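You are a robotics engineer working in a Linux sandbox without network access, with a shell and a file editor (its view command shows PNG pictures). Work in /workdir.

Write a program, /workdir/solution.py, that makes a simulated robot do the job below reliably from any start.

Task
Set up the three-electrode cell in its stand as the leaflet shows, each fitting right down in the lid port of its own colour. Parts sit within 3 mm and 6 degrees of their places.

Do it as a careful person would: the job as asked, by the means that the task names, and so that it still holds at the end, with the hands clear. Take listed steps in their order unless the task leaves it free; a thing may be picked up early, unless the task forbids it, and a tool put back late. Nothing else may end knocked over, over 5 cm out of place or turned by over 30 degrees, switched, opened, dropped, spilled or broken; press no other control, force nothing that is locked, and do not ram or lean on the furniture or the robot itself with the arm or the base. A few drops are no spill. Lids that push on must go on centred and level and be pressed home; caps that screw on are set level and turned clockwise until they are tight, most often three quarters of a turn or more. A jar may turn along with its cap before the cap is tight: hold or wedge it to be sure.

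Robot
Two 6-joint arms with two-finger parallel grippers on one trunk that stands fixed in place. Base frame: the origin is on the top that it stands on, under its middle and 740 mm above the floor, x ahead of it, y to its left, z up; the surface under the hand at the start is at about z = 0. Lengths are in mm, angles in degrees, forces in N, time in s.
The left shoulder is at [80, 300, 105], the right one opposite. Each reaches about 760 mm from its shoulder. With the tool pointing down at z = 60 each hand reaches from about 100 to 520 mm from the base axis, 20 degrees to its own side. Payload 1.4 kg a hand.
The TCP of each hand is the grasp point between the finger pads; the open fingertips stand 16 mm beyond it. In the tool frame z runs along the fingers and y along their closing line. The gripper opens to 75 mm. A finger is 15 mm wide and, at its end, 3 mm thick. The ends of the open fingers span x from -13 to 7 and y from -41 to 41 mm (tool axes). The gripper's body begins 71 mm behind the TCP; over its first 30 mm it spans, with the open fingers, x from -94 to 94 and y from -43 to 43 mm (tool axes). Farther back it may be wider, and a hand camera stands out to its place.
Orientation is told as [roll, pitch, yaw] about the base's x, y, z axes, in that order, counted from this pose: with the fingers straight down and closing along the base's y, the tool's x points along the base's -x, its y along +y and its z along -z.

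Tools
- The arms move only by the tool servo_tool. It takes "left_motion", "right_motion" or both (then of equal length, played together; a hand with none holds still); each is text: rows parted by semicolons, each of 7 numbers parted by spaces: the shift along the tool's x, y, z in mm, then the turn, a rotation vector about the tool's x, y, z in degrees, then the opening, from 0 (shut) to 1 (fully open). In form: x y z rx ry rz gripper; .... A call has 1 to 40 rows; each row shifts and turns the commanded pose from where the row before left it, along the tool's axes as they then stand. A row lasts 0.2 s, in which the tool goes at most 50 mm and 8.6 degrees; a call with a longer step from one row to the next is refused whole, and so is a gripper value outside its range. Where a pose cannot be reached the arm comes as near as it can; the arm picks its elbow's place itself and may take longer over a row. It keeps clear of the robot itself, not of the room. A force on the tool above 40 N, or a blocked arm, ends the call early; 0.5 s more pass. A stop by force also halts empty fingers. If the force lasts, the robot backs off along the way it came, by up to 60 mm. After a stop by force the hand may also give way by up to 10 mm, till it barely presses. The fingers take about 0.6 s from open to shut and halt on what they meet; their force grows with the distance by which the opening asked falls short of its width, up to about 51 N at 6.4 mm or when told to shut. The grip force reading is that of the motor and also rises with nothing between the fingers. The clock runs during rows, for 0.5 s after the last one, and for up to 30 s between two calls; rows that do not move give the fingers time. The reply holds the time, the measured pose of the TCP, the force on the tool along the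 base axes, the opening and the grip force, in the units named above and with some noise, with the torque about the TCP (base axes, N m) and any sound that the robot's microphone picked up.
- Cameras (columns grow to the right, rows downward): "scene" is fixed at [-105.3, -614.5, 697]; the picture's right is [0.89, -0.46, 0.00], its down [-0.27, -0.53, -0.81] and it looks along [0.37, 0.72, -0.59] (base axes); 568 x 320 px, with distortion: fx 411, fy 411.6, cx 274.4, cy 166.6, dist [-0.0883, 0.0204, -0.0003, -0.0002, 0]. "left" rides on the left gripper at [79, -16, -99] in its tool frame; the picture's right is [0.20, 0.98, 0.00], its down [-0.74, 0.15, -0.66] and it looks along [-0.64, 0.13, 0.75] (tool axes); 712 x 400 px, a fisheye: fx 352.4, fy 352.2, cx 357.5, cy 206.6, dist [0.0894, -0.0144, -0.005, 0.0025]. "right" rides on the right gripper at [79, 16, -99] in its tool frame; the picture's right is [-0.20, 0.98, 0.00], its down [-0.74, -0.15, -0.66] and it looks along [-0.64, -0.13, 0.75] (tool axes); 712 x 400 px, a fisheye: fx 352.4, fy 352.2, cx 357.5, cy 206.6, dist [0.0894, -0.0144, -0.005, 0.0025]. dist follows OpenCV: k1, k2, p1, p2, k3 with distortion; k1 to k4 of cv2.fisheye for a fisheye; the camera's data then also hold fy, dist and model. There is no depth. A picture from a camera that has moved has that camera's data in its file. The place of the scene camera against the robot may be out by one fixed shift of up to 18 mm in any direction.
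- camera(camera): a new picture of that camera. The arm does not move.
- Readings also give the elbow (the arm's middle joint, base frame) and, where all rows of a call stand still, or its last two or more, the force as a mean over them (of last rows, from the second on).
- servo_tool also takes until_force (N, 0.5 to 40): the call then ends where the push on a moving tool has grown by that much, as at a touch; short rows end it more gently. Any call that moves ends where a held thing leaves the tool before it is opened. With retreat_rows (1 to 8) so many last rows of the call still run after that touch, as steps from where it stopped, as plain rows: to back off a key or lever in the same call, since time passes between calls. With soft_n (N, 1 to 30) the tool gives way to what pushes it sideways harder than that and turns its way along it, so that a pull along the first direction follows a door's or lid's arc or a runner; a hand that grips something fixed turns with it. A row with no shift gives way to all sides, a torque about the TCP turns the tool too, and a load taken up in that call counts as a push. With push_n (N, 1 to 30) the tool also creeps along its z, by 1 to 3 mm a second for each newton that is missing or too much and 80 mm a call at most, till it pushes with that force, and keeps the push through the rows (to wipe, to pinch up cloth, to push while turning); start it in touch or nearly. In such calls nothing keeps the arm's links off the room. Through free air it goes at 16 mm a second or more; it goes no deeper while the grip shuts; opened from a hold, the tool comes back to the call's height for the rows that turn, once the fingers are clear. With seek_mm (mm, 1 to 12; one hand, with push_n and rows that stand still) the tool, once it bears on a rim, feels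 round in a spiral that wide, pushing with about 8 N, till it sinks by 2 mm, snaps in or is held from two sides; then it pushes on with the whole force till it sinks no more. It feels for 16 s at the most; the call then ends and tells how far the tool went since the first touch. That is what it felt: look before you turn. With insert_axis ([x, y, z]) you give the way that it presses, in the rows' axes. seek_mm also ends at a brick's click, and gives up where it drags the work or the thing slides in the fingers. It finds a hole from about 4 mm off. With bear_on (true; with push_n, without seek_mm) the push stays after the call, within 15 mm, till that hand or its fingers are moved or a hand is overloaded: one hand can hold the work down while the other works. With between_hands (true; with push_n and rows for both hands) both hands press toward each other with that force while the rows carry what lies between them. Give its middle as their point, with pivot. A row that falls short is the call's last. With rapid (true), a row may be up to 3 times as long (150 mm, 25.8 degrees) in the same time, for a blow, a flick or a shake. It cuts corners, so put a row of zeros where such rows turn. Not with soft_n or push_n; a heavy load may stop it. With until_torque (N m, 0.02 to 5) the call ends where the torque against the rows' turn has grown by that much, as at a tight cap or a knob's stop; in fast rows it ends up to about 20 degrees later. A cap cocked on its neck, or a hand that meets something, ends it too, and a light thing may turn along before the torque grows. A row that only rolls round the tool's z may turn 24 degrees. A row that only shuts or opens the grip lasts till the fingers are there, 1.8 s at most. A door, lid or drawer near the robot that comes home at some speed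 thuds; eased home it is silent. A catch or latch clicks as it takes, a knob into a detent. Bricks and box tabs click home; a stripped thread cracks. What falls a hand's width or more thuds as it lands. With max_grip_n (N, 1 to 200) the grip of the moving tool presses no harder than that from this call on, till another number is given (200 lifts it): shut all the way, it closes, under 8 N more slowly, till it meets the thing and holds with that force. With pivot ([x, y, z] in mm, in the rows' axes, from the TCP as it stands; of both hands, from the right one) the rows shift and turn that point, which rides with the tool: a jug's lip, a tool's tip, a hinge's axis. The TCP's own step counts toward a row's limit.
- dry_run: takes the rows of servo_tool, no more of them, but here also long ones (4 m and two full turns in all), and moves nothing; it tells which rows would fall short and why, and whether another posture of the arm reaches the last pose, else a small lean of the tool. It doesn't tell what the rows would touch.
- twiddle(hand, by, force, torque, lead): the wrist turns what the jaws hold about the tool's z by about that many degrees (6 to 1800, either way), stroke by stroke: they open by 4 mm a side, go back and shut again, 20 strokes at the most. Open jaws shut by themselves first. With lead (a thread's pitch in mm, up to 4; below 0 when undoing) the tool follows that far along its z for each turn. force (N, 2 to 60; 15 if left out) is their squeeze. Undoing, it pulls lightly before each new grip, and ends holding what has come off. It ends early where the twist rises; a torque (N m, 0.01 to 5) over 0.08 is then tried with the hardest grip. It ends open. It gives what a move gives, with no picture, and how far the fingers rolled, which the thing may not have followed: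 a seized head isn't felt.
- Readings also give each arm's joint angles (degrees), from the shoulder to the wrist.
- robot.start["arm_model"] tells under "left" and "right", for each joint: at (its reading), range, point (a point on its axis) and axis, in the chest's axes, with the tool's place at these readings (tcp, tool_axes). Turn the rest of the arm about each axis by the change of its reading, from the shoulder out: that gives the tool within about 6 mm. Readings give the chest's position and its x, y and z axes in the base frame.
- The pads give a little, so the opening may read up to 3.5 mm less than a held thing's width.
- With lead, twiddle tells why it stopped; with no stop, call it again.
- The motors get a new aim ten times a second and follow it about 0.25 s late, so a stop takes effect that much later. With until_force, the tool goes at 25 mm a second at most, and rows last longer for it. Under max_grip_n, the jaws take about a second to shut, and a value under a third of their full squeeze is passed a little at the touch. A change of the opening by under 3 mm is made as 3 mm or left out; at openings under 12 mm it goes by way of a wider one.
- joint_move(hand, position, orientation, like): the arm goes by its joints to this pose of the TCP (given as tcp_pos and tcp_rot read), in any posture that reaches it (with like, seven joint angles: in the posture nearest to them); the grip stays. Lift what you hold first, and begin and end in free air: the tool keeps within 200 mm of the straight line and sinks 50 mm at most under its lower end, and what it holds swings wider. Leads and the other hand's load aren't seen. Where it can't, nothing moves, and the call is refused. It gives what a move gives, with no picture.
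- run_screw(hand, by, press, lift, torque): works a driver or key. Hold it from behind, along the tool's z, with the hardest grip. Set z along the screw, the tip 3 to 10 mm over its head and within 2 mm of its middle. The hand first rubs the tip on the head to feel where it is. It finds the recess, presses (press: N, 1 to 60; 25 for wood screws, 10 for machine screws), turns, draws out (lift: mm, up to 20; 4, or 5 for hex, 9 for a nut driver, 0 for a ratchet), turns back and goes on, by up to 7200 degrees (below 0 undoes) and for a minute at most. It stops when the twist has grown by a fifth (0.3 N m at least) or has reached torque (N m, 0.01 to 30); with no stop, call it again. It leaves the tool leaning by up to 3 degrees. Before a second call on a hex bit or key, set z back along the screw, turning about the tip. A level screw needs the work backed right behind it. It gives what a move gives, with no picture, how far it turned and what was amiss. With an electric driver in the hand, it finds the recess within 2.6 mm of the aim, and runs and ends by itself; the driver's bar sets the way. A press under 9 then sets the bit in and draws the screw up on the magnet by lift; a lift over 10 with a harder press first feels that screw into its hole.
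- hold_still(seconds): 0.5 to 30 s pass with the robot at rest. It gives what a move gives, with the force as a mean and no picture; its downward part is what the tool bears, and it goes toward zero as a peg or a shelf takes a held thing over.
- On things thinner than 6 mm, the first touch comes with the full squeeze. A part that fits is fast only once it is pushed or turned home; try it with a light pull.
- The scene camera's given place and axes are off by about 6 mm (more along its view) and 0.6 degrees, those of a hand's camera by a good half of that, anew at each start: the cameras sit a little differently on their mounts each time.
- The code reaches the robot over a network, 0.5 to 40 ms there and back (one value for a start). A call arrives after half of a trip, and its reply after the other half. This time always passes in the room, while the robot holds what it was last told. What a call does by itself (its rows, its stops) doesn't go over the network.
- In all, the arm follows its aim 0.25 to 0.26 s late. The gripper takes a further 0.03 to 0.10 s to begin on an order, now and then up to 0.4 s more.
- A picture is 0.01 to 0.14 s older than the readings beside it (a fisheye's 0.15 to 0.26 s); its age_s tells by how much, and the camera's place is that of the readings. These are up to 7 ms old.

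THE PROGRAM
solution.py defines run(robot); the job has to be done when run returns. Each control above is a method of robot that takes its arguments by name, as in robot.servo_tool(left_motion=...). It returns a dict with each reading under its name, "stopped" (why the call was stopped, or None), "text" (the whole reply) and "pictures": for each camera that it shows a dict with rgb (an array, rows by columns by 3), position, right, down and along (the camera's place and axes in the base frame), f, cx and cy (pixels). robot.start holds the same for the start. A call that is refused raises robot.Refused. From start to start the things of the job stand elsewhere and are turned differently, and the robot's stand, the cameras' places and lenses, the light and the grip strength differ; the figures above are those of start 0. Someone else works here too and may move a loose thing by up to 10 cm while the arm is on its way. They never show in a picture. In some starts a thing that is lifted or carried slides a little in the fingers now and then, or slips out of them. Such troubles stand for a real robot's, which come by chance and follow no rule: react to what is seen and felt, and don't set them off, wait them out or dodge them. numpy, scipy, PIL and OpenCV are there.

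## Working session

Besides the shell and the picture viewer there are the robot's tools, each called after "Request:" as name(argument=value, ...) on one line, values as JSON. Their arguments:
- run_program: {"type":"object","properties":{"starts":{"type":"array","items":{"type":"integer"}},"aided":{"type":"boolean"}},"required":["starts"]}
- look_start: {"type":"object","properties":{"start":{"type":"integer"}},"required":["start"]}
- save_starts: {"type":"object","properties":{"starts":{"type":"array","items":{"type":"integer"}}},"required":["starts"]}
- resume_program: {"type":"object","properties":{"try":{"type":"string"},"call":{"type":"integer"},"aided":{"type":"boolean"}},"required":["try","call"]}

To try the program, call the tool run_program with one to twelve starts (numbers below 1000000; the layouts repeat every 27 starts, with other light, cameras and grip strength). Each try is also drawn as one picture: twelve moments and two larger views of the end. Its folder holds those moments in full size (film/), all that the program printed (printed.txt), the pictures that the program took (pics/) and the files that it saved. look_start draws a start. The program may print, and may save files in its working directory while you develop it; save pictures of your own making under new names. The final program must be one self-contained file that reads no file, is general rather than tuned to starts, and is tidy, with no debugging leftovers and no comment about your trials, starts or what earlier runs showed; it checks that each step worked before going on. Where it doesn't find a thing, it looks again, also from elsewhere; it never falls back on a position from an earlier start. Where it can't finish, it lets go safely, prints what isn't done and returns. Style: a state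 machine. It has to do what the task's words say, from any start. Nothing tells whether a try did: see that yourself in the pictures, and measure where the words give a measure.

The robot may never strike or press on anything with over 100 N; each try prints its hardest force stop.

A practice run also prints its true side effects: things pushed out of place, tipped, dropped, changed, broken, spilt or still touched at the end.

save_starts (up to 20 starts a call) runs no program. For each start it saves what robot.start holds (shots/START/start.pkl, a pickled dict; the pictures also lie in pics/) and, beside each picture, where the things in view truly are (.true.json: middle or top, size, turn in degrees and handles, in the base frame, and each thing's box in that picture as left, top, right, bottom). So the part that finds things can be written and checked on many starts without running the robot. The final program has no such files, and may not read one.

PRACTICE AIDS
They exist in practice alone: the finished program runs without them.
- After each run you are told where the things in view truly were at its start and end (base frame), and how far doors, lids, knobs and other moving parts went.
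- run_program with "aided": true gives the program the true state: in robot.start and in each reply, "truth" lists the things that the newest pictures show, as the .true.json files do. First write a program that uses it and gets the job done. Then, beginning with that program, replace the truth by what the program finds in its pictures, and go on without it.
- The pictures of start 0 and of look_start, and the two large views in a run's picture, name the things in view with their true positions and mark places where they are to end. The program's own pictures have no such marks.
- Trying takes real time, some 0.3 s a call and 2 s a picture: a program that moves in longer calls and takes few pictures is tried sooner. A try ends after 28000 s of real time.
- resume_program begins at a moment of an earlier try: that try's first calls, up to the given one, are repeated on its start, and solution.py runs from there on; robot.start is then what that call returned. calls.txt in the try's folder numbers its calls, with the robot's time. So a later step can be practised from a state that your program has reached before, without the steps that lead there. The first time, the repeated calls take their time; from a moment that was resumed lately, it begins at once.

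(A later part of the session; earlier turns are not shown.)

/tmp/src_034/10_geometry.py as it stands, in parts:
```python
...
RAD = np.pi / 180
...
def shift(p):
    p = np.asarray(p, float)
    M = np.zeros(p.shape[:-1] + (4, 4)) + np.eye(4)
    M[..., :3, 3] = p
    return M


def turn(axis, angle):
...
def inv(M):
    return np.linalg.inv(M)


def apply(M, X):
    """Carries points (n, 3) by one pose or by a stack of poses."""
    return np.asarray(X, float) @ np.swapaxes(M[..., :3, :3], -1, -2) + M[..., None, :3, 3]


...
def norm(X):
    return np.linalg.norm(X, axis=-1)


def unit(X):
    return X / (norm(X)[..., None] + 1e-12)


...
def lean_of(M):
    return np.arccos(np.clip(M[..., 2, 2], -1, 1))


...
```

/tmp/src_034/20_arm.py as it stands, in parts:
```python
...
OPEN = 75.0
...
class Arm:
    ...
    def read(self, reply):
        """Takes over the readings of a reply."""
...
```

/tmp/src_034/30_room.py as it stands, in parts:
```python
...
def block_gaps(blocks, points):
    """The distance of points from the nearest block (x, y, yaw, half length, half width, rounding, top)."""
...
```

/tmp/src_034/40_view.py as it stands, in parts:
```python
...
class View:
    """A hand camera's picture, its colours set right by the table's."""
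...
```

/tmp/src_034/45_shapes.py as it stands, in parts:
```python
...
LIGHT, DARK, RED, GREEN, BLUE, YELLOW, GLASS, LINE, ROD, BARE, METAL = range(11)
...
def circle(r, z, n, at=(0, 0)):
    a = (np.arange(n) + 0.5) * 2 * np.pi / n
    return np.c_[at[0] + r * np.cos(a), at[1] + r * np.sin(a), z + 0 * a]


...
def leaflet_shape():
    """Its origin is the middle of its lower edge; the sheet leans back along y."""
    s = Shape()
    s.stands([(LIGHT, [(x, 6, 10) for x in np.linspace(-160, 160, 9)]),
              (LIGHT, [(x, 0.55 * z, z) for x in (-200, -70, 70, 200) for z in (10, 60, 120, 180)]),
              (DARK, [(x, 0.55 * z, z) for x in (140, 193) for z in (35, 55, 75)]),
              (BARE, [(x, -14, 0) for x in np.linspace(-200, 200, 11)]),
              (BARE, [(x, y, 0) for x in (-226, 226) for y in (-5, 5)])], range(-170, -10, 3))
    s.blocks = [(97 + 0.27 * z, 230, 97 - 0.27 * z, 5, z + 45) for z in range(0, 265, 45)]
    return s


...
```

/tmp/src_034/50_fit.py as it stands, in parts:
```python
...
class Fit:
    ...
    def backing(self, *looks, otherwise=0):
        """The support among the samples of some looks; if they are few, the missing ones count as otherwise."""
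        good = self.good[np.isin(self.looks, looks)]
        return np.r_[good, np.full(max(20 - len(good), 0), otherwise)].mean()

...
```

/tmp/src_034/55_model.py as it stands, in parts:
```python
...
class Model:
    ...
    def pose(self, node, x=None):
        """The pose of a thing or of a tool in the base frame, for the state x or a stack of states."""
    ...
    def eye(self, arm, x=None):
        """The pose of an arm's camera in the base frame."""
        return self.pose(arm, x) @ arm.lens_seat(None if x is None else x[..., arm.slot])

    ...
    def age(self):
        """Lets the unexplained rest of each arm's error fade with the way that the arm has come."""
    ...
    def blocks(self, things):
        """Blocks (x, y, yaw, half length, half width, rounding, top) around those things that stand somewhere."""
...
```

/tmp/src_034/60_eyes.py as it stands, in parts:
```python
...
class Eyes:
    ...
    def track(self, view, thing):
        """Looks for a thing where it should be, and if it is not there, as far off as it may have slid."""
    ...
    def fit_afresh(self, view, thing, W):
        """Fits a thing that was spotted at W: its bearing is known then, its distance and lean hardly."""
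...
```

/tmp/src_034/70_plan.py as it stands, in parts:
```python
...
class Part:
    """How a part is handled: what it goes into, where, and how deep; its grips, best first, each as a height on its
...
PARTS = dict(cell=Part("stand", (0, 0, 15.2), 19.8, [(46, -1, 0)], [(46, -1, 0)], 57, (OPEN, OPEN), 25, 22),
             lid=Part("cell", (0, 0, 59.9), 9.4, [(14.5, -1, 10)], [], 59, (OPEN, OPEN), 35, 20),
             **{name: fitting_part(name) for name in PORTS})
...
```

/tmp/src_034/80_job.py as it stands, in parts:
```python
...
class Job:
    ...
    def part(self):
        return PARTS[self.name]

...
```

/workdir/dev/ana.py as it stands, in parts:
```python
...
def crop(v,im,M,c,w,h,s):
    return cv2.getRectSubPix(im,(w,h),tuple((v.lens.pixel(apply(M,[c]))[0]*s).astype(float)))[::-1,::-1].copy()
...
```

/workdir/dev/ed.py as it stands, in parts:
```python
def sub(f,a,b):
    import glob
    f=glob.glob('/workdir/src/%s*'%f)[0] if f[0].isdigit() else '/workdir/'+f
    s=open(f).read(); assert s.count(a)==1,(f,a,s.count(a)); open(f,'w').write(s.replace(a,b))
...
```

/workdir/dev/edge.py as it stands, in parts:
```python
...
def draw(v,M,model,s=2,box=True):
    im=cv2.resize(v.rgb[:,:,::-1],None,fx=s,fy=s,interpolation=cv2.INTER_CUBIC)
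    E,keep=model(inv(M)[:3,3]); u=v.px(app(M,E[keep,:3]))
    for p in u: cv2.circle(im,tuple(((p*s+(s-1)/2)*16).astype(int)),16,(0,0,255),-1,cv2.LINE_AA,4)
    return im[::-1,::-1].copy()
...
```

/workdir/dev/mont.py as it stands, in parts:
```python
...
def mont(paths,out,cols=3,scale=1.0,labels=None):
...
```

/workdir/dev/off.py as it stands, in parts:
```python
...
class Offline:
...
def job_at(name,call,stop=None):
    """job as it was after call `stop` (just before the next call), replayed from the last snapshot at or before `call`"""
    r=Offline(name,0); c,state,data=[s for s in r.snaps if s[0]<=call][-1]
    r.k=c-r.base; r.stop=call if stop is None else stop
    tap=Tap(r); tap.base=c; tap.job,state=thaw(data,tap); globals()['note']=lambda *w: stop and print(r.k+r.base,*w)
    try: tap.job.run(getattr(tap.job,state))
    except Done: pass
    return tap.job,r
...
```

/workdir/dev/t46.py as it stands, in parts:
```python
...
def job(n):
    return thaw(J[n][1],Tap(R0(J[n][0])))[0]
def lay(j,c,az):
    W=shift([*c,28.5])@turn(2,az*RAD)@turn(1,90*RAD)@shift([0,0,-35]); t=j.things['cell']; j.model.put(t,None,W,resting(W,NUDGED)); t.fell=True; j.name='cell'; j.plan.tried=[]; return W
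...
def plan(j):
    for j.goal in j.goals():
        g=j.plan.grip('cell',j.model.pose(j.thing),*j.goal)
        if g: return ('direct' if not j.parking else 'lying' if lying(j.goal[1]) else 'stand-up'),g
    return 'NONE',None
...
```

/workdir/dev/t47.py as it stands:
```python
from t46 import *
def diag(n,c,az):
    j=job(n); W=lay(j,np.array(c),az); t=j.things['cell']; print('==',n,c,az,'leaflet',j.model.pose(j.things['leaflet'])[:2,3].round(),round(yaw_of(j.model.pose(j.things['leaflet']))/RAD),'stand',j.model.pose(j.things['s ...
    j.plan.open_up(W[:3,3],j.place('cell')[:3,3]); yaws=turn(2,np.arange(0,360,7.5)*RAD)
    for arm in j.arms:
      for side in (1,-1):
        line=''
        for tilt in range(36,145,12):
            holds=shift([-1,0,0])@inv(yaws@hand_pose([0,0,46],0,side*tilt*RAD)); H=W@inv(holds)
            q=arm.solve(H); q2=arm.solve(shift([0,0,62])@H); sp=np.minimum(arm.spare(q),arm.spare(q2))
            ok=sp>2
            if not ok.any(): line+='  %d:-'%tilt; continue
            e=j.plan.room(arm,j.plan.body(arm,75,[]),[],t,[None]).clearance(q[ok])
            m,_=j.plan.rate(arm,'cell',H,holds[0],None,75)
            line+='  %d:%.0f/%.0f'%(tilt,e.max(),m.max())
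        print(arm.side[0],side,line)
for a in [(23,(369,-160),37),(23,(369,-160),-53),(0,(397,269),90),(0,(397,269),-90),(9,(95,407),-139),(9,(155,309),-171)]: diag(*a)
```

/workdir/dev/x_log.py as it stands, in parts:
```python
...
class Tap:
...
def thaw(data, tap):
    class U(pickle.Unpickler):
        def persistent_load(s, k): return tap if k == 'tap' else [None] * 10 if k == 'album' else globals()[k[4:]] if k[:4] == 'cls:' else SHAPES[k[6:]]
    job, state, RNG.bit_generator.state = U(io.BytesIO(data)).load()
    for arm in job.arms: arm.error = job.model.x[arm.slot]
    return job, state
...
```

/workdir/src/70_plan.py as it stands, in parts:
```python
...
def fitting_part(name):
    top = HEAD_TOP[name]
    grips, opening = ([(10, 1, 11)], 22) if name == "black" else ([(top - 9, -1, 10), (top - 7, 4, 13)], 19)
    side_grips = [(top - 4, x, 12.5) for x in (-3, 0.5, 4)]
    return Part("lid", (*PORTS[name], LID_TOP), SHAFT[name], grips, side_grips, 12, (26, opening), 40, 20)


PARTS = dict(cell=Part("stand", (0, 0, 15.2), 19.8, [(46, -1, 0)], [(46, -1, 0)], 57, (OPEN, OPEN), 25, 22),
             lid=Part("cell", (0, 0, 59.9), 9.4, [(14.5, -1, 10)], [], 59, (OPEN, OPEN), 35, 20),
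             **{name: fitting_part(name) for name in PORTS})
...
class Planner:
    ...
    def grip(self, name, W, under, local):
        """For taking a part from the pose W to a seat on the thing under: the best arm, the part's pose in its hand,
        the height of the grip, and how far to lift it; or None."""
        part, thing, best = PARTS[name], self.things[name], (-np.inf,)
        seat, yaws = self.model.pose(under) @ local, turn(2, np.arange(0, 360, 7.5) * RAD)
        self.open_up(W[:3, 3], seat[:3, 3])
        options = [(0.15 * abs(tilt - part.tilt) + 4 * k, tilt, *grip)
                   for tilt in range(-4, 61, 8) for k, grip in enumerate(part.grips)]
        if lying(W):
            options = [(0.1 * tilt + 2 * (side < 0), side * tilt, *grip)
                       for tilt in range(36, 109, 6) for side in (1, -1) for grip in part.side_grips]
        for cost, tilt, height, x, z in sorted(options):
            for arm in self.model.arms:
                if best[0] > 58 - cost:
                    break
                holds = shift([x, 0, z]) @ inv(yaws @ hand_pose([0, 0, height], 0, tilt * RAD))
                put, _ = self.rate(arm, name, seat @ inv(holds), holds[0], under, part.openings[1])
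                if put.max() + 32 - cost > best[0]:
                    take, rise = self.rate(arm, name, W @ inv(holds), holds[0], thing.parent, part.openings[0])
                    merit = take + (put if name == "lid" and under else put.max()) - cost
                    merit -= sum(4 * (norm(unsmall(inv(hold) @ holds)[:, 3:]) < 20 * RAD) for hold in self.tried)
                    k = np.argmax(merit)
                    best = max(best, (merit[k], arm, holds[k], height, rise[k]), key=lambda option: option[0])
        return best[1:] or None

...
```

```bash
cd /workdir/dev; grep -n "def lying" -A4 ../src/*.py; grep -n "def lies" -B8 -A14 ../src/45_shapes.py; python3 - <<'E'
from ed import *
sub('45','''    s.blocks = [(97 + 0.27 * z, 230, 97 - 0.27 * z, 5, z + 45) for z in range(0, 265, 45)]
''','''    steps = 0, 8, 20, 36, 60, 95, 135, 180, 225, 270
    s.blocks = [(97 + 0.27 * z, 230, 97 - 0.27 * z, 3 + z / 90, top) for z, top in zip(steps, steps[1:])]
''')
E
python3 t47.py 2>&1 | grep -v ":-  60:-  72:-  84:-  96:-" | head -20 | cut -c1-170
```

```text
../src/10_geometry.py:103:def lying(M):
../src/10_geometry.py-104-    return lean_of(M) > 45 * RAD
../src/10_geometry.py-105-
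../src/10_geometry.py-106-
../src/10_geometry.py-107-def hand_pose(p, yaw, tilt):
17-    def __init__(self):
18-        self.samples, self.sides, self.tubes, self.boxes, self.stances, self.blocks = [], [], [], [], [], []
19-
20-    def stands(self, spots, yaws=range(0, 360, 8), poses=(np.eye(4),)):
21-        """A way to rest on the table: groups of spots of one look, to be tried at the yaws, and the poses that the
22-        thing may have among them."""
23-        self.stances.append((spots, yaws, poses))
24-
25:    def lies(self, look, length, r, lean, ways=2):
26-        """Lying on its side, in one of so many ways round; so much of its length has the look."""
27-        along = np.linspace(-0.4, 0.4, 5) * length
28-        spots = [(look, [(x, y, r) for x in along for y in (-0.4 * r, 0.4 * r)]),
29-                 (BARE, [(x, y, r) for x in along for y in (-1.4 * r - 5, 1.4 * r + 5)])]
30-        poses = upright(0, 0, r, np.arange(ways) * 2 * np.pi / ways) @ turn(1, lean * RAD) @ shift([0, 0, -length / 2])
31-        self.stands(spots, range(0, 180, 8), poses)
32-
33-    def add(self, points, along, out, faces, look, outline):
34-        """An outline shows where just one of its two faces does, any other edge where both do."""
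35-        n = len(points)
36-        self.samples.append(np.hstack([np.broadcast_to(v, (n, 3)) for v in (points, along, out, *faces)]
37-                                      + [np.tile([look, outline], (n, 1))]))
38-
39-    def ring(self, centre, r, look, n, wall=0, cap=1, outline=False, inward=False):
== 23 (369, -160) 37 leaflet [ 418. -312.] -89 stand [ 251. -258.]
l 1   36:-59/-inf  48:-45/-inf  60:-25/-inf  72:-17/-inf  84:-8/-inf  96:-2/-inf  108:-2/-inf  120:-2/-inf  132:-5/-inf  144:-15/-inf
l -1   36:-13/-inf  48:-5/-inf  60:-2/-inf  72:-2/-inf  84:-2/-inf  96:-2/-inf  108:-1/-inf  120:-5/-inf  132:-16/-inf  144:-35/-inf
r 1   36:-  48:-  60:-  72:-  84:-13/-inf  96:-2/-inf  108:9/30  120:9/30  132:-1/-inf  144:-12/-inf
== 23 (369, -160) -53 leaflet [ 418. -312.] -89 stand [ 251. -258.]
r 1   36:-64/-inf  48:-43/-inf  60:-20/-inf  72:-8/-inf  84:-5/-inf  96:-1/-inf  108:6/23  120:6/23  132:5/20  144:-5/-inf
r -1   36:-  48:-  60:-22/-inf  72:6/21  84:5/21  96:5/22  108:6/23  120:6/22  132:4/20  144:-3/-inf
== 0 (397, 269) 90 leaflet [442. 200.] -89 stand [291. 166.]
l 1   36:-66/-inf  48:-55/-inf  60:-29/-inf  72:4/20  84:4/21  96:4/21  108:3/19  120:3/18  132:4/16  144:-
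l -1   36:-50/-inf  48:4/18  60:3/18  72:3/19  84:4/20  96:4/21  108:4/21  120:3/18  132:-11/-inf  144:-17/-inf
r -1   36:-  48:-  60:-  72:-  84:-37/-inf  96:-30/-inf  108:-32/-inf  120:-30/-inf  132:-34/-inf  144:-37/-inf
== 0 (397, 269) -90 leaflet [442. 200.] -89 stand [291. 166.]
l 1   36:-21/-inf  48:-11/-inf  60:1/-inf  72:4/21  84:4/21  96:4/21  108:3/19  120:3/19  132:4/19  144:1/-inf
l -1   36:-  48:3/15  60:3/18  72:3/19  84:4/21  96:4/21  108:4/21  120:0/-inf  132:-2/-inf  144:-17/-inf
r 1   36:-37/-inf  48:-32/-inf  60:-30/-inf  72:-32/-inf  84:-30/-inf  96:-37/-inf  108:-  120:-  132:-  144:-
r -1   36:1/-inf  48:-5/-inf  60:-12/-inf  72:-15/-inf  84:-  96:-  108:-  120:-  132:-  144:-
== 9 (95, 407) -139 leaflet [514. 144.] -110 stand [234. 206.]
l 1   36:-  48:-  60:-  72:-73/-inf  84:-94/-inf  96:-  108:-  120:-  132:-  144:-
l -1   36:-  48:-73/-inf  60:-17/-inf  72:-6/-inf  84:-5/-inf  96:-2/-inf  108:6/-inf  120:-10/-inf  132:-  144:-
r 1   36:-49/-inf  48:-29/-inf  60:-14/-inf  72:-13/-inf  84:-14/-inf  96:-20/-inf  108:-  120:-  132:-  144:-
```

```bash
cd /workdir/dev; cat > t48.py <<'E'
from t46 import *
def rolled(per):
    """cells that toppled near their way and rolled until they met something"""
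    rng=np.random.default_rng(2); out=[]
    for n in sorted(J):
        j=job(n); a,b=j.model.pose(j.things['cell'])[:2,3],j.model.pose(j.things['stand'])[:2,3]; k=0
        B=j.model.blocks([t for t in j.things.values() if t.name!='cell'])+[(*arm.base[:2],0,50,50,0,20) for arm in j.arms]
        def gap(c,az):
            W=shift([*c,28.5])@turn(2,az*RAD)@turn(1,90*RAD)@shift([0,0,-35])
            return block_gaps(B,apply(W,np.vstack([circle(28.5,z,24) for z in np.linspace(0,70,6)]))).min()
        for _ in range(400):
            c=a+rng.uniform(0,0.5)*(b-a)+rng.normal(0,25,2); az=rng.uniform(-180,180)
            if gap(c,az)<0: continue
            for d in range(0,90,2):
                p=c+d*np.array([-np.sin(az*RAD),np.cos(az*RAD)])*rng.choice([1])
                if gap(p,az)<2: out.append((n,p.round(),round(az))); k+=1; break
            if k>=per: break
    return out
if __name__=='__main__':
    if len(sys.argv)>2: PARTS['cell'].side_grips=eval(sys.argv[2])
    C=[(23,np.array([369,-160]),a) for a in (37,-53)]+[(0,np.array([397,269]),a) for a in (90,-90)]+rolled(2)
    for n,c,az in C[int(sys.argv[1])::2]:
        j=job(n); lay(j,c,az); t=time.time(); how,g=plan(j)
        near=min((t for t in j.things.values() if t.name in('stand','lid','rack','leaflet')),key=lambda t:block_gaps(j.model.blocks([t]),np.r_[c,10])).name
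        print(n,c,az,how,g and (g[0].side,round(180-lean_of(g[1])/RAD),g[2]),near,'base %.0f'%min(norm(a.base[:2]-c) for a in j.arms),'%.0fs'%(time.time()-t),flush=True)
E
(OMP_NUM_THREADS=1 timeout 550 python3 t48.py 0 > /tmp/o0 2>&1 & OMP_NUM_THREADS=1 timeout 550 python3 t48.py 1 > /tmp/o1 2>&1; wait); cat /tmp/o0 /tmp/o1 | grep -o "direct\|lying\|stand-up\|NONE" | sort | uniq -c; head -n2 /tmp/o0; head -n2 /tmp/o1; grep -h NONE /tmp/o0 /tmp/o1
```

```text
     10 NONE
     31 direct
     14 lying
      3 stand-up
23 [ 369 -160] 37 lying ('right', 108, 46) leaflet base 339 6s
0 [397 269] 90 direct ('left', 48, 46) leaflet base 338 1s
23 [ 369 -160] -53 lying ('right', 102, 46) leaflet base 339 3s
0 [397 269] -90 direct ('left', 66, 46) leaflet base 338 1s
2 [155. 296.] 138 NONE None stand base 95 20s
9 [153. 293.] 160 NONE None stand base 93 15s
14 [338. -73.] -84 NONE None leaflet base 359 18s
15 [369. 336.] -72 NONE None leaflet base 311 17s
22 [449. 161.] 135 NONE None rack base 413 13s
9 [146. 364.] 71 NONE None stand base 107 14s
20 [449. 375.] -71 NONE None leaflet base 396 14s
21 [ 441. -133.] -78 NONE None leaflet base 416 16s
22 [538. 288.] 53 NONE None lid base 478 12s
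23 [383. -93.] -107 NONE None leaflet base 384 16s
```

```bash
cd /workdir/dev; cat > t49.py <<'E'
from t46 import *
C=[(2,(155,296),138),(9,(153,293),160),(14,(338,-73),-84),(15,(369,336),-72),(22,(449,161),135),(9,(146,364),71),(20,(449,375),-71),(21,(441,-133),-78),(22,(538,288),53),(23,(383,-93),-107)]
PARTS['cell'].side_grips=[(46,-1,0),(58,-1,10),(16,-1,10)]
for n,c,az in C[int(sys.argv[1])::2]:
    j=job(n); lay(j,np.array(c),az); t=time.time(); how,g=plan(j)
    print(n,c,az,how,g and (g[0].side,round(180-lean_of(g[1])/RAD),g[2]),'%.0fs'%(time.time()-t),flush=True)
E
(OMP_NUM_THREADS=1 timeout 550 python3 t49.py 0 > /tmp/o0 2>&1 & OMP_NUM_THREADS=1 timeout 550 python3 t49.py 1 > /tmp/o1 2>&1; wait); cat /tmp/o0 /tmp/o1
```

```text
2 (155, 296) 138 lying ('right', 108, 16) 32s
14 (338, -73) -84 direct ('right', 42, 16) 1s
22 (449, 161) 135 lying ('left', 66, 16) 5s
20 (449, 375) -71 direct ('left', 66, 58) 2s
22 (538, 288) 53 lying ('left', 102, 16) 8s
9 (153, 293) 160 NONE None 40s
15 (369, 336) -72 direct ('left', 72, 58) 2s
9 (146, 364) 71 NONE None 39s
21 (441, -133) -78 direct ('right', 42, 16) 1s
23 (383, -93) -107 direct ('right', 42, 58) 1s
```

```bash
cd /workdir/dev; sed -i 's/(16,-1,10)/(35,-1,10)/' t49.py; (OMP_NUM_THREADS=1 timeout 550 python3 t49.py 0 > /tmp/o0 2>&1 & OMP_NUM_THREADS=1 timeout 550 python3 t49.py 1 > /tmp/o1 2>&1; wait); cat /tmp/o0 /tmp/o1; for s in 4 5 13 7; do grep -n "LET GO" -A1 ../runs/033_start$s/notes.txt | head -3 | cut -c1-150; grep " look " ../runs/033_start$s/notes.txt | awk '{printf "%s%s ",$1,$3}'; echo; done
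```

```text
2 (155, 296) 138 lying ('right', 108, 35) 35s
14 (338, -73) -84 direct ('right', 60, 58) 2s
22 (449, 161) 135 lying ('left', 90, 35) 8s
20 (449, 375) -71 direct ('left', 60, 35) 3s
22 (538, 288) 53 NONE None 42s
9 (153, 293) 160 NONE None 46s
15 (369, 336) -72 direct ('left', 72, 58) 3s
9 (146, 364) 71 NONE None 47s
21 (441, -133) -78 direct ('right', 72, 58) 2s
23 (383, -93) -107 direct ('right', 48, 35) 2s
39:32    LET GO ('cell', 'carry', 11) of 16 [333.2, -219.5, 130.9] [([329.0, -233.0, 57.0], 59)]
40-33    STOP 33 test: let go
4l 6r 8l 10r 12r 14r 21r 25r 27r 29r 37r 41r 43r 45r 47r 49r 51r 53r 55r 57r 59r 61r 63r 65l 67r 71r 73l 76l 79r 81l 83r 85l 87r 89r 91l 93l 95r 97l 99l 
17:17    LET GO ('cell', 'carry', 11) of 16 [264.3, -322.7, 120.8] [([256.0, -335.0, 57.0], 58)]
18-18    STOP 18 test: let go
4l 6r 8l 10r 12r 14r 22r 26r 28r 30r 32r 34r 36r 38l 40r 42r 44r 46r 48l 50r 52r 56r 58r 60l 62r 65l 67l 69r 71r 73l 75l 77r 79r 81l 83r 87r 89l 91l 93r 96r 98r 100l 102r 104l 107r 109l 111r 113l 115l 
15:13    LET GO ('cell', 'carry', 10) of 16 [122.7, 101.0, 134.6] [([124.0, 111.0, 57.0], 57)]
16-14    STOP 14 test: let go
4l 6r 8l 10l 18l 22r 24r 26r 28l 30r 32l 34l 36r 38l 40l 42r 44l 46l 48l 52r 55r 57r 59l 61l 63r 65l 67r 69l 71r 74r 76l 78l 80r 84l 86l 89l 92r 94l 96r 99l 101r 103r 105l 107l 109r 112l 115l 
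22:27    LET GO ('cell', 'carry', 7) of 14 [247.4, -236.6, 123.2] [([252.0, -209.0, 70.0], 0)]
23-28    STOP 28 test: let go
4l 6r 8l 10r 12r 14l 16l 18l 20l 22r 24r 32r 36r 38r 40r 42l 44r 46r 48r 50l 52r 54l 56r 58l 60r 62l 66r 68r 71l 73r 75r 77r 79l 82r 84l 86l 88l 90r 93r 95l 99l 101l 103l 105r 107l 109r 111l 113r 115r 117l 119r 121l 123r 125l 
```

```bash
cd /workdir/dev; python3 - <<'E'
from ed import *
sub('70','''    side_grips = [(top - 4, x, 12.5) for x in (-3, 0.5, 4)]''','''    side_grips = [(top - 4, x, 12.5) for x in (0.5, -3, 4)]''')
sub('70','''PARTS = dict(cell=Part("stand", (0, 0, 15.2), 19.8, [(46, -1, 0)], [(46, -1, 0)], 57, (OPEN, OPEN), 25, 22),
''','''PARTS = dict(cell=Part("stand", (0, 0, 15.2), 19.8, [(46, -1, 0)], [(46, -1, 0), (35, -1, 10), (58, -1, 10)],
                       57, (OPEN, OPEN), 25, 22),
''')
sub('70','''            options = [(0.1 * tilt + 2 * (side < 0), side * tilt, *grip)
                       for tilt in range(36, 109, 6) for side in (1, -1) for grip in part.side_grips]''','''            options = [(0.1 * tilt + 2 * (side < 0) + 3 * k, side * tilt, *grip)
                       for tilt in range(36, 109, 6) for side in (1, -1) for k, grip in enumerate(part.side_grips)]''')
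E
cat ../src/50_fit.py; cat > t50.py <<'E'
from off import *
ims=[];labs=[]
for name,calls in (('033_start4',[37,41,43,47]),('033_start5',[22,26,28,32]),('033_start13',[18,22,24,28]),('033_start7',[32,36,38,42])):
  for c in calls:
    j,r=job_at(name,c-1); r.stop=c; side=r.log[r.k][1]['camera']; arm=[a for a in j.arms if a.side==side][0]
    v=View(r.log[r.k][2]['pictures'][side],arm); M=inv(j.model.eye(arm))@j.model.pose(j.things['stand'])
    im=draw(v,np.eye(4),np.zeros((0,10)),s=2); ims.append(crop(v,im,M,[0,0,45],330,280,2)); labs.append('%s %d%s'%(name[9:],c,side[0]))
mont(ims,'/tmp/m.png',4,1,labs)
E
python3 t50.py >/dev/null
```

```text
# ---------------------------------------------------------------- fitting a shape to a picture

def trace(view, M, E):
    """Edge samples in the picture: pixels, outward normals, and how the pixels move with a small pose after M."""
    X = apply(M, E[:, :3])
    uv = view.lens.pixel(X)
    J = np.stack([(view.lens.pixel(X + 0.01 * axis) - uv) / 0.01 for axis in M[:3, :3].T], -1)
    along, out = (np.einsum("nij,nj->ni", J, E[:, k:k + 3]) for k in (3, 6))
    normal = unit(along[:, ::-1] * [1, -1])
    normal *= np.where((normal * out).sum(1) < 0, -1, 1)[:, None]
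    return uv, normal, np.concatenate([J, np.cross(E[:, None, :3], J)], -1)


def find_edges(view, uv, normal, looks, reach, gauge):
    """Along each normal, the offset and strength of the likeliest edge within reach pixels; rods are gauge wide."""
    def section(middle):
        at = middle[:, None, None] + s[:, None, None] * normal[:, None, None]
        at = at + np.linspace(-1, 1, 5)[:, None] * along[:, None, None]
        at = at.reshape(len(uv), -1, 2).astype(np.float32)
        colours = cv2.remap(view.image, at, None, cv2.INTER_CUBIC, borderMode=cv2.BORDER_REPLICATE)
        return colours.reshape(len(uv), -1, 5, 3).mean(2)

    s = np.arange(-np.ceil(reach.max()) - 2, np.ceil(reach.max()) + 2.1, 0.5)
    along = normal[:, ::-1] * [1, -1] * np.where(looks == ROD, 4, 1.2)[:, None]
    cut = section(uv)
    level = np.einsum("nsc,nc->ns", cut, MIX[looks])
    ridge, step = level[:, 3:-3] - (level[:, :-6] + level[:, 6:]) / 2, level[:, 2:-4] - level[:, 4:-2]
    strength = np.where((looks == LINE)[:, None], ridge, step)
    if ROD in looks:
        other = section(uv - gauge[:, None] * normal)
        one, two = cut[:, 2:-4] - cut[:, 4:-2], other[:, 4:-2] - other[:, 2:-4]
        alike = (one * two).sum(-1) / (np.maximum(norm(one), norm(two)) + 1e-6)
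        strength = np.where((looks == ROD)[:, None], np.sqrt(np.maximum(alike, 0) * (norm(one) + norm(two))), strength)
    before, here, after = strength[:, :-2], strength[:, 1:-1], strength[:, 2:]
    s = s[4:-4] / reach[:, None]
    merit = np.where((here >= before) & (here > after) & (np.abs(s) <= 1), np.minimum(here, 25) * np.exp(-s * s), 0)
    at = np.arange(len(uv)), merit.argmax(1)
    a, b, c = before[at], here[at], after[at]
    return s[at] * reach + 0.25 * (a - c) / np.minimum(a - 2 * b + c, -1e-6), np.where(merit[at] > 0, b, 0)


def root(S):
    """A square root of a covariance."""
    values, vectors = np.linalg.eigh((S + S.T) / 2)
    return vectors * np.sqrt(np.maximum(values, 1e-14))


def rough_fit(view, M, E, spread):
    """The small pose after M, within the covariance spread, that best lays the samples on edges of their look."""
    E = E[E[:, 9] < LINE]
    E = E[::len(E) // 120 + 1]
    uv, normal, J = trace(view, M, E)
    L, looks = root(spread), E[:, 9].astype(int)
    moves = (J @ L).reshape(-1, 6) / np.sqrt(len(E))
    _, sizes, ways = np.linalg.svd(moves, full_matrices=False)
    weight = (normal[:, :, None] * -MIX[looks][:, None]).reshape(-1, 6).astype(np.float32)
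    typical = np.where(looks == GLASS, 8, 25)
    best, width = np.zeros((1, 6)), np.full(6, 1.3)
    for blur in (6, 3, 3, 1.5, 1.5, 1):
        if blur > 1.5 and sizes[0] * width[0] < blur:
            continue
        n = 2500 if len(best) == 1 and sizes[0] > 4 else 700
        z = np.vstack([best, best[RNG.integers(0, len(best), n)] + RNG.normal(0, 1, (n, 6)) * width @ ways])
        at = np.clip(np.rint(uv + np.einsum("nij,kj->kni", J @ L, z)).astype(int), 0, view.lens.size - 1)
        slopes = view.slope(blur).reshape(-1, 6)[at[..., 1] * view.lens.size[0] + at[..., 0]]
        slope = np.einsum("kni,ni->kn", slopes, weight)
        score = np.tanh(slope / typical).mean(1) - 0.004 * (z * z).sum(1)
        best = z[np.argsort(-score)[:12]]
        width = np.minimum(0.6, 0.45 * blur / (sizes + 1e-9))
    return L @ best[0]


class Fit:
    """A shape's pose in the camera's frame, fitted to the edges from a guess with the covariance spread.

    good tells which of the samples in sight lie on an edge, and support is their share. information and pull give the
    cost of a further small pose d as d.information.d / 2 - pull.d, from the edges alone.
    """

    def __init__(self, view, shape, guess, spread, in_sight=None):
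        self.view, self.shape, self.in_sight = view, shape, in_sight
        self.M, self.support, self.surprise = guess, 0.0, np.inf
        self.looks = self.good = np.zeros(0, bool)
        E = self.samples()
        self.count = (E[:, 9] < LINE).sum()
        if self.count < 12:
            return
        d = rough_fit(view, guess, E, spread)
        prior = np.eye(6 + len(MIX)) / 0.25 ** 2
        prior[:6, :6] = np.linalg.inv(spread + np.diag([1e-4] * 3 + [1e-9] * 3))
        for reach in (4, 3, 2.5, 2, 1.5):
            self.M = guess @ small(d)
            if reach in (4, 2.5):
                E = self.samples()
            if (E[:, 9] < LINE).sum() < 8:
                return
            uv, normal, J = trace(view, self.M, E)
            looks = E[:, 9].astype(int)
            J = np.einsum("ni,nij->nj", normal, J)
            gauge = 2 * ROD_RADIUS * (J[:, :3] * E[:, 6:9]).sum(1)
            offset, strength = find_edges(view, uv, normal, looks, np.where(looks == ROD, 1.5, 1) * reach, gauge)
            # Blur makes all edges of one look seem a little swollen or shrunk; that is fitted along with the pose.
            J = np.c_[J, np.eye(len(MIX))[looks]]
            step, far = np.zeros(len(prior)), np.r_[d, np.zeros(len(MIX))]
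            variance = 0.25 ** 2 + (2.0 / (strength + 1e-3)) ** 2
            for _ in range(3):
                miss = offset - J @ step
                weight = (strength > 2) / variance / (1 + miss ** 2 / (variance + (0.25 * reach) ** 2)) ** 2
                weight *= min(1, 50 / len(E))
                A = J.T @ (J * weight[:, None])
                step += np.linalg.solve(A + prior, J.T @ (weight * miss) - prior @ (far + step))
            d = unsmall(small(d) @ small(step[:6]))
        self.M, miss = guess @ small(d), offset - J @ step
        self.information = A[:6, :6] - A[:6, 6:] @ np.linalg.solve(A[6:, 6:] + prior[6:, 6:], A[6:, :6])
        self.pull = J[:, :6].T @ (weight * miss)
        self.looks, self.good = looks, (np.abs(miss) < 0.9) & (strength > np.where(looks < GLASS, 6, 3))
        self.support = self.good[looks != ROD].mean()
        self.surprise = d @ prior[:6, :6] @ d
        self.E, self.found, self.normal, self.weight, self.miss, self.strength = E, uv + offset[:, None] * normal, normal, weight, miss, strength #DEV

    def backing(self, *looks, otherwise=0):
        """The support among the samples of some looks; if they are few, the missing ones count as otherwise."""
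        good = self.good[np.isin(self.looks, looks)]
        return np.r_[good, np.full(max(20 - len(good), 0), otherwise)].mean()

    def samples(self):
        """The shape's edge samples that are in sight."""
        E, shows = self.shape.edges(inv(self.M)[:3, 3])
        X = apply(self.M, E[:, :3])
        facing = shows.sum()
        shows &= self.view.lens.usable(self.view.lens.pixel(X))
        if self.in_sight:
            shows[shows] = self.in_sight(X[shows])
        self.share = shows.sum() / max(facing, 1)
        self.index = np.flatnonzero(shows) #DEV
        return E[shows]


def candidates(views, spots, yaws, low, high, step, unseen=0.15):
    """Upright poses on the table between two corners where the spots have their looks, as (score, pose), best first.
    Each view is a lens, its pose, its likenesses and its hidden pixels; a spot that none shows scores as unseen."""
    rim = int(max(norm(np.array(points)[:, :2]).max() for _, points in spots) / step) + 2
    size = ((np.array(high) - low) / step).astype(int) + 1
    grid = low + step * np.mgrid[-rim:size[0] + rim, -rim:size[1] + rim].transpose(1, 2, 0)
    planes = {}
    for look, z in {(look, p[2]) for look, points in spots for p in points}:
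        total, weights = 1e-3 * unseen, 1e-3
        for lens, eye, maps, hidden in views:
            X = apply(inv(eye), np.dstack([grid, np.full(grid.shape[:2], z)]))
            uv = lens.pixel(X).astype(np.float32)
            weight = cv2.remap(np.float32(~hidden), uv, None, cv2.INTER_NEAREST) * np.float32(400 / norm(X)) ** 2
            total, weights = total + weight / 255 * cv2.remap(maps[look], uv, None, cv2.INTER_LINEAR), weights + weight
        planes[look, z] = total / weights
    best, best_yaw = np.zeros(size, np.float32), np.zeros(size)
    for yaw in yaws:
        score = 1
        for look, points in spots:
            cells = np.rint(apply(turn(2, yaw * RAD), points)[:, :2] / step).astype(int) + rim
            hits = sum(planes[look, p[2]][i:i + size[0], j:j + size[1]] for p, (i, j) in zip(points, cells))
            score = score * (hits / len(points) + 0.03)
        best_yaw[score > best] = yaw * RAD
        best = np.maximum(best, score)
    peaks = np.argwhere((best == cv2.dilate(best, np.ones((11, 11)))) & (best > 0.25 ** len(spots)))
    peaks = sorted(map(tuple, peaks), key=lambda k: -best[k])[:5]
    return [(best[k] ** (1 / len(spots)), upright(*(low + step * np.array(k)), 0, best_yaw[k])) for k in peaks]
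```

View /tmp/m.png

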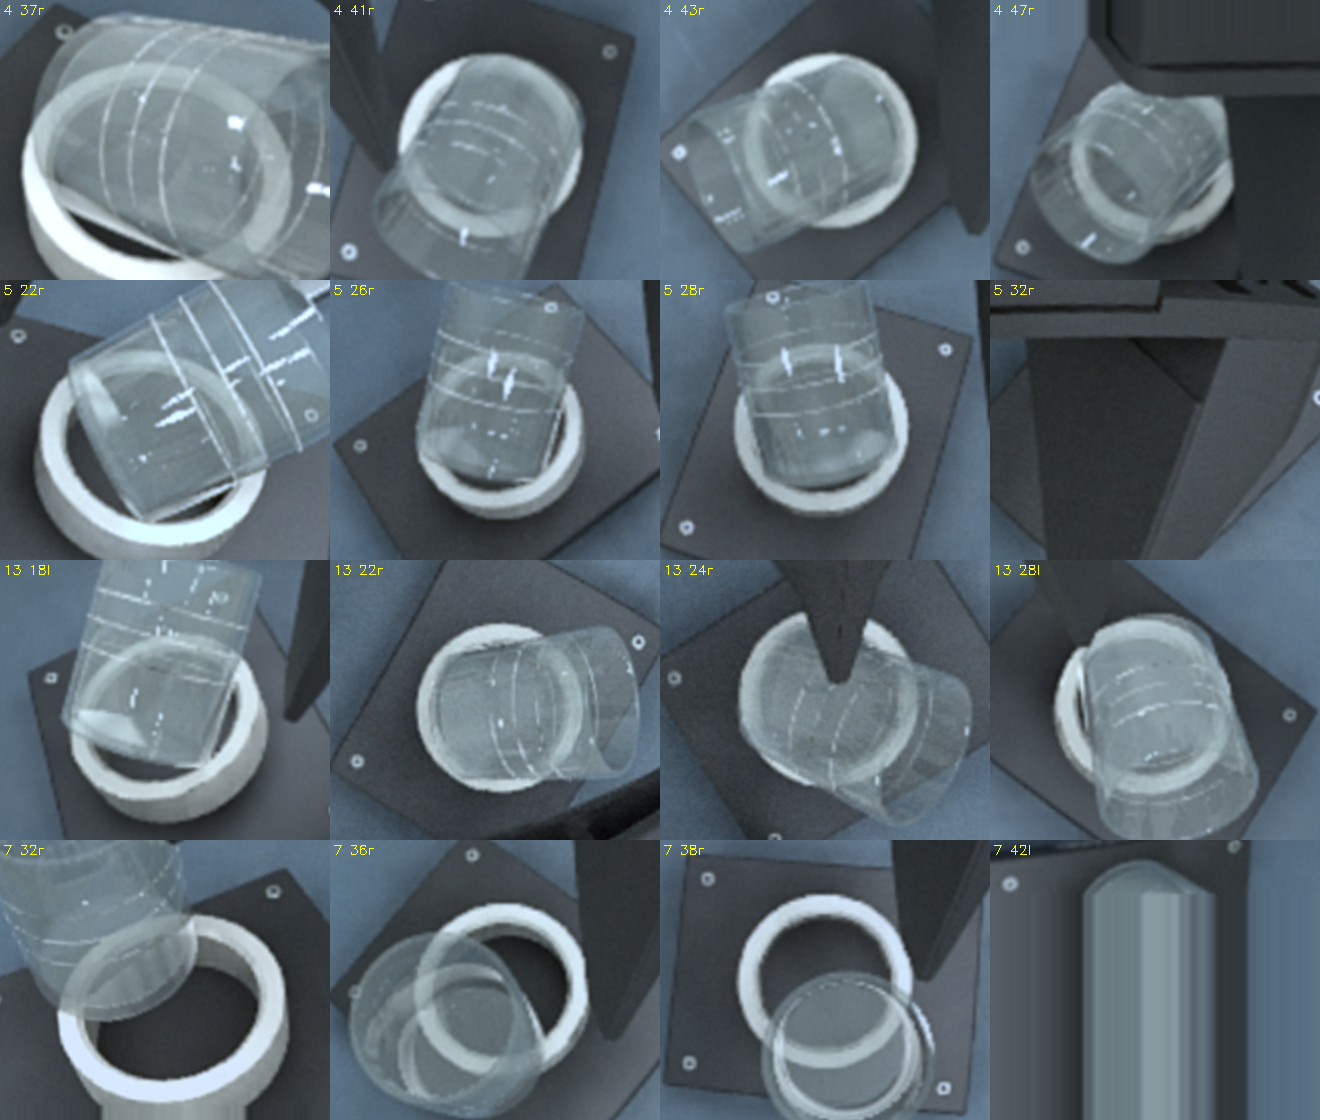

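```bash
cd /workdir/dev; cat > t51.py <<'E'
from off import *
import sys
PERCHES=np.concatenate([turn(2,np.arange(0,360,20)*RAD)@shift([12,0,57])@turn(1,58*RAD)@shift([0,0,-35]),shift(np.vstack([circle(13,35,6),circle(27,35,12)]))])
def views(name,calls):
    r=Offline(name,0); last={}; cur=None
    for k,(fn,kw,rep) in enumerate(r.log):
        if fn!='camera':
            for s in('left','right'):
                if s+'_tcp_pos' in rep: last[s]=rep
            continue
        c=k+1; sn=[s for s in r.snaps if s[0]>=c]
        if c not in calls or not sn: continue
        j,_=thaw(sn[0][2],Tap(r))
        for a in j.arms:
            if a.side in last: a.read(last[a.side])
        arm=[a for a in j.arms if a.side==kw['camera']][0]
        v=View(rep['pictures'][arm.side],arm); j.model.age(); j.things['cell'].lost=True
        if j.eyes.track(v,j.things['stand']).get('stand'): yield c,j,arm,v,[t for t in last[arm.side].get('truth') or [] if t['name']=='glass cell']
if __name__=='__main__':
  C=[('033_start4',range(37,66)),('033_start5',range(22,50)),('033_start13',range(18,48)),('033_start7',range(32,62)),('033_start0',range(0,40)),('033_start24',range(0,30)),('031_start1',range(0,40)),('031_start6',range(0,40))]
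  for name,calls in C[int(sys.argv[1])::2]:
    print(name)
    for c,j,arm,v,T in views(name,calls):
        S=j.model.pose(j.things['stand']); t=time.time(); F=[(j.eyes.fit_afresh(v,j.things['cell'],S@P),k) for k,P in enumerate(PERCHES)]; line=''
        eye=inv(S)@j.model.eye(arm)
        for part in F[:18],F[18:]:
            f,k=max(part,key=lambda p:p[0].support+p[0].backing(LINE) if p[0].count>40 else 0); W=j.model.eye(arm)@f.M
            line+=' | %2d s%.2f l%.2f n%d sh%.2f su%2.0f %s %.0f'%(k,f.support,f.backing(LINE),f.count,f.share,min(f.surprise,99),apply(W,[(0,0,35)])[0].round(),lean_of(W)/RAD)
        print(' ',c,'d%.0f e%.0f'%(norm(eye[:3,3]),np.arcsin(unit(eye[:3,3])[2])/RAD),line,'%.0fs'%(time.time()-t),flush=True)
E
(OMP_NUM_THREADS=1 timeout 560 python3 t51.py 0 > /tmp/o0 2>&1 & OMP_NUM_THREADS=1 timeout 560 python3 t51.py 1 > /tmp/o1 2>&1; wait); cat /tmp/o0 /tmp/o1 | sed 's/\.\]/]/g; s/\. / /g; s/  */ /g; s/0\././g'
```

```text
033_start4
 37 d242 e59 | 17 s.54 l.16 n102 sh.99 su 0 [ 324 -241 57] 57 | 34 s.25 l.55 n204 sh.98 su 9 [ 306 -239 70] 2 2s
 41 d320 e81 | 0 s.56 l.71 n98 sh.97 su 1 [ 323 -242 57] 58 | 34 s.55 l.00 n194 sh.90 su 2 [ 319 -238 69] 3 2s
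 43 d336 e86 | 11 s.28 l.43 n104 sh1.00 su30 [ 336 -235 57] 57 | 21 s.58 l.00 n206 sh1.00 su 2 [ 330 -221 70] 6 2s
 45 d291 e82 | 9 s.34 l.35 n103 sh1.00 su32 [ 324 -236 54] 62 | 24 s.17 l.22 n206 sh.92 su15 [ 331 -268 70] 3 2s
 47 d355 e73 | 14 s.39 l.27 n42 sh.43 su 2 [ 320 -243 58] 56 | 22 s.36 l.39 n91 sh.60 su30 [ 336 -246 70] 3 2s
 49 d365 e73 | 9 s.53 l.35 n41 sh.31 su 0 [ 320 -237 59] 55 | 18 s.40 l.37 n68 sh.51 su12 [ 314 -228 70] 3 1s
 55 d335 e77 | 16 s.47 l.64 n104 sh1.00 su 7 [ 325 -233 58] 56 | 35 s.35 l.27 n178 sh.82 su 0 [ 322 -258 70] 5 3s
 57 d340 e70 | 17 s.79 l.86 n101 sh.99 su 0 [ 325 -240 55] 60 | 25 s.37 l.35 n227 sh1.00 su32 [ 340 -247 70] 7 3s
033_start13
 18 d297 e56 | 9 s.43 l.58 n100 sh.97 su14 [125 115 55] 61 | 24 s.24 l.33 n230 sh1.00 su 4 [131 139 70] 2 3s
 22 d376 e84 | 15 s.35 l.38 n104 sh1.00 su31 [127 113 59] 56 | 33 s.52 l.00 n211 sh1.00 su 1 [144 119 70] 4 3s
 24 d325 e81 | 5 s.67 l.81 n88 sh.82 su 6 [123 113 57] 58 | 21 s.66 l.00 n157 sh.74 su 5 [137 108 68] 0 3s
 26 d348 e66 | 13 s.43 l.44 n102 sh1.00 su 5 [134 111 58] 55 | 19 s.35 l.45 n158 sh.74 su 0 [125 133 70] 3 3s
 28 d331 e75 | 6 s.73 l.69 n94 sh.94 su 0 [124 113 56] 58 | 28 s.19 l.33 n222 sh1.00 su 2 [115 100 70] 2 3s
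 34 d322 e67 | 7 s.52 l.57 n99 sh.98 su 0 [122 114 57] 57 | 19 s.22 l.41 n224 sh1.00 su 4 [115 122 70] 2 3s
 44 d338 e70 | 13 s.38 l.55 n93 sh.99 su 3 [132 112 58] 57 | 22 s.35 l.40 n216 sh.97 su13 [148 102 70] 8 3s
 46 d464 e46 | 0 s.50 l.00 n16 sh.14 su 0 [143 126 57] 57 | 24 s.51 l.20 n51 sh.19 su 1 [144 144 70] 2 1s
033_start0
 4 d349 e57 | 14 s.35 l.23 n101 sh1.00 su 0 [278 160 58] 56 | 34 s.17 l.42 n231 sh1.00 su 3 [271 169 70] 2 2s
 6 d517 e33 | 1 s.44 l.38 n99 sh1.00 su 0 [276 116 57] 57 | 20 s.25 l.40 n227 sh1.00 su 4 [313 172 70] 2 2s
 18 d266 e58 | 14 s.53 l.00 n66 sh.49 su 2 [282 173 58] 56 | 23 s.21 l.45 n115 sh.70 su14 [274 182 70] 3 2s
 22 d315 e78 | 12 s.23 l.26 n103 sh1.00 su 1 [289 158 58] 56 | 27 s.10 l.25 n227 sh.94 su 4 [315 140 70] 1 2s
 24 d361 e85 | 9 s.24 l.31 n103 sh1.00 su27 [284 162 58] 56 | 19 s.49 l.00 n206 sh1.00 su 1 [300 166 71] 3 2s
031_start1
 4 d374 e50 | 10 s.34 l.40 n102 sh1.00 su 6 [321 226 59] 53 | 19 s.19 l.36 n229 sh.99 su12 [384 236 70] 2 3s
 6 d587 e29 | 16 s.35 l.44 n56 sh.54 su 1 [346 207 56] 60 | 22 s.22 l.34 n177 sh.88 su12 [352 205 70] 0 2s
 8 d360 e53 | 3 s.24 l.47 n95 sh1.00 su16 [353 236 58] 55 | 32 s.17 l.45 n210 sh.99 su11 [331 232 70] 1 3s
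 12 d360 e53 | 2 s.25 l.44 n83 sh.85 su19 [349 230 58] 55 | 32 s.20 l.39 n231 sh.99 su 7 [327 229 70] 0 3s
 16 d304 e67 | 13 s.28 l.46 n45 sh.44 su 1 [353 223 57] 58 | 18 s.16 l.30 n75 sh.45 su12 [364 229 70] 2 2s
 28 d257 e58 | 1 s.31 l.33 n54 sh.60 su 1 [364 236 58] 56 | 21 s.23 l.47 n153 sh.76 su16 [352 248 70] 2 2s
 32 d341 e76 | 4 s.36 l.41 n77 sh.49 su30 [343 229 58] 54 | 20 s.54 l.00 n123 sh.56 su 2 [353 243 69] 4 2s
 34 d344 e62 | 5 s.37 l.44 n103 sh1.00 su 0 [360 234 59] 56 | 19 s.23 l.62 n224 sh1.00 su 4 [370 238 70] 2 3s
 36 d262 e52 | 6 s.61 l.00 n48 sh.34 su 0 [367 230 55] 61 | 26 s.24 l.28 n99 sh.56 su11 [371 239 70] 2 2s
033_start5
 22 d269 e58 | 6 s.37 l.33 n95 sh1.00 su 1 [ 271 -314 57] 58 | 21 s.19 l.40 n218 sh1.00 su17 [ 258 -303 70] 3 3s
 26 d341 e68 | 3 s.40 l.50 n104 sh1.00 su 6 [ 254 -325 59] 54 | 22 s.29 l.34 n226 sh1.00 su 1 [ 257 -302 70] 6 3s
 28 d332 e76 | 8 s.34 l.46 n103 sh1.00 su 0 [ 257 -319 58] 55 | 18 s.25 l.30 n227 sh1.00 su 5 [ 251 -342 70] 2 3s
 30 d303 e86 | 2 s.77 l.92 n105 sh1.00 su 0 [ 255 -336 56] 59 | 18 s.35 l.00 n160 sh1.00 su 3 [ 258 -329 69] 7 3s
 36 d332 e69 | 1 s.75 l.72 n88 sh.91 su 0 [ 256 -336 56] 58 | 24 s.32 l.37 n179 sh.87 su 4 [ 247 -351 70] 3 2s
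 42 d367 e63 | 13 s.30 l.43 n41 sh.46 su 0 [ 272 -312 57] 58 | 27 s.31 l.45 n61 sh.29 su 4 [ 271 -331 70] 4 2s
033_start7
 32 d270 e57 | 13 s.35 l.35 n79 sh.81 su 2 [ 255 -206 58] 57 | 23 s.85 l.86 n176 sh.81 su 0 [ 254 -208 70] 0 2s
 36 d329 e75 | 17 s.35 l.58 n92 sh.93 su 0 [ 251 -237 58] 56 | 22 s.70 l.50 n226 sh1.00 su 0 [ 253 -208 70] 0 3s
 38 d337 e89 | 14 s.38 l.33 n104 sh1.00 su 0 [ 253 -224 57] 57 | 21 s.50 l.00 n197 sh.95 su 1 [ 255 -234 70] 7 2s
 40 d329 e78 | 8 s.37 l.56 n103 sh1.00 su 0 [ 247 -230 57] 57 | 22 s.52 l.35 n226 sh1.00 su 0 [ 253 -208 70] 1 3s
 44 d379 e66 | 5 s.51 l.34 n74 sh.75 su 2 [ 256 -236 58] 56 | 32 s.66 l.76 n94 sh.49 su 0 [ 253 -207 70] 0 2s
 46 d345 e66 | 15 s.42 l.38 n74 sh.83 su 0 [ 263 -226 58] 56 | 23 s.61 l.52 n230 sh1.00 su 0 [ 253 -208 70] 1 2s
 56 d374 e65 | 13 s.49 l.61 n58 sh.50 su 3 [ 259 -244 58] 55 | 22 s.63 l.77 n143 sh.69 su 0 [ 253 -208 70] 0 3s
 58 d313 e64 | 16 s.30 l.32 n103 sh1.00 su 0 [ 243 -233 57] 57 | 34 s.62 l.43 n228 sh.99 su 0 [ 254 -208 70] 0 3s
033_start24
 4 d667 e26 | 6 s.49 l.55 n96 sh.99 su12 [ 250 -277 53] 63 | 29 s.21 l.37 n231 sh.99 su 0 [ 243 -344 70] 0 2s
 6 d353 e53 | 7 s.49 l.22 n47 sh.47 su32 [ 246 -326 58] 55 | 33 s.10 l.21 n98 sh.33 su 7 [ 273 -386 70] 1 2s
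 10 d313 e63 | 9 s.18 l.24 n62 sh.61 su10 [ 243 -342 58] 56 | 18 s.12 l.22 n197 sh.88 su 1 [ 275 -338 70] 1 2s
 14 d249 e47 | 0 s.16 l.16 n31 sh.43 su 9 [ 276 -338 56] 59 | 35 s.17 l.15 n53 sh.27 su19 [ 275 -340 70] 4 1s
 22 d291 e58 | 16 s.19 l.26 n73 sh1.00 su15 [ 267 -350 57] 57 | 29 s.16 l.43 n231 sh1.00 su 2 [ 244 -343 70] 2 2s
 28 d339 e70 | 4 s.37 l.53 n60 sh.54 su 0 [ 260 -342 58] 56 | 28 s.37 l.35 n190 sh.82 su41 [ 258 -323 69] 9 2s
031_start6
 4 d646 e27 | 7 s.32 l.49 n75 sh.99 su34 [ 281 -243 56] 61 | 33 s.24 l.27 n230 sh.98 su 5 [ 298 -319 70] 2 2s
 6 d354 e56 | 6 s.23 l.44 n75 sh.56 su10 [ 280 -299 58] 56 | 30 s.21 l.55 n141 sh.51 su17 [ 269 -293 70] 3 2s
 10 d332 e61 | 10 s.31 l.42 n82 sh.88 su 1 [ 292 -302 59] 56 | 20 s.15 l.45 n200 sh.73 su15 [ 276 -305 70] 2 2s
 12 d365 e46 | 9 s.54 l.26 n44 sh.69 su40 [ 265 -290 60] 53 | 34 s.36 l.25 n53 sh.23 su 0 [ 325 -334 70] 1 2s
 22 d259 e58 | 7 s.25 l.30 n100 sh.94 su14 [ 298 -276 58] 57 | 19 s.15 l.27 n224 sh1.00 su 2 [ 306 -288 70] 0 2s
 28 d353 e48 | 7 s.37 l.30 n101 sh1.00 su15 [ 270 -290 59] 53 | 25 s.23 l.32 n186 sh.82 su 2 [ 334 -292 70] 1 3s
 30 d298 e37 | 7 s.23 l.37 n41 sh.71 su17 [ 277 -289 58] 56 | 29 s.38 l.42 n89 sh.42 su 0 [ 274 -291 70] 4 2s
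 35 d223 e59 | 10 s.33 l.33 n99 sh.91 su 9 [ 300 -305 58] 56 | 23 s.29 l.34 n197 sh.87 su 1 [ 335 -321 70] 2 3s
 37 d296 e33 | 14 s.40 l.37 n93 sh.76 su20 [ 313 -348 58] 57 | 23 s.25 l.35 n189 sh.85 su12 [ 307 -320 70] 4 3s
 39 d296 e33 | 13 s.53 l.29 n66 sh.56 su 1 [ 310 -333 59] 54 | 21 s.55 l.58 n137 sh.60 su 8 [ 302 -313 71] 3 3s
```

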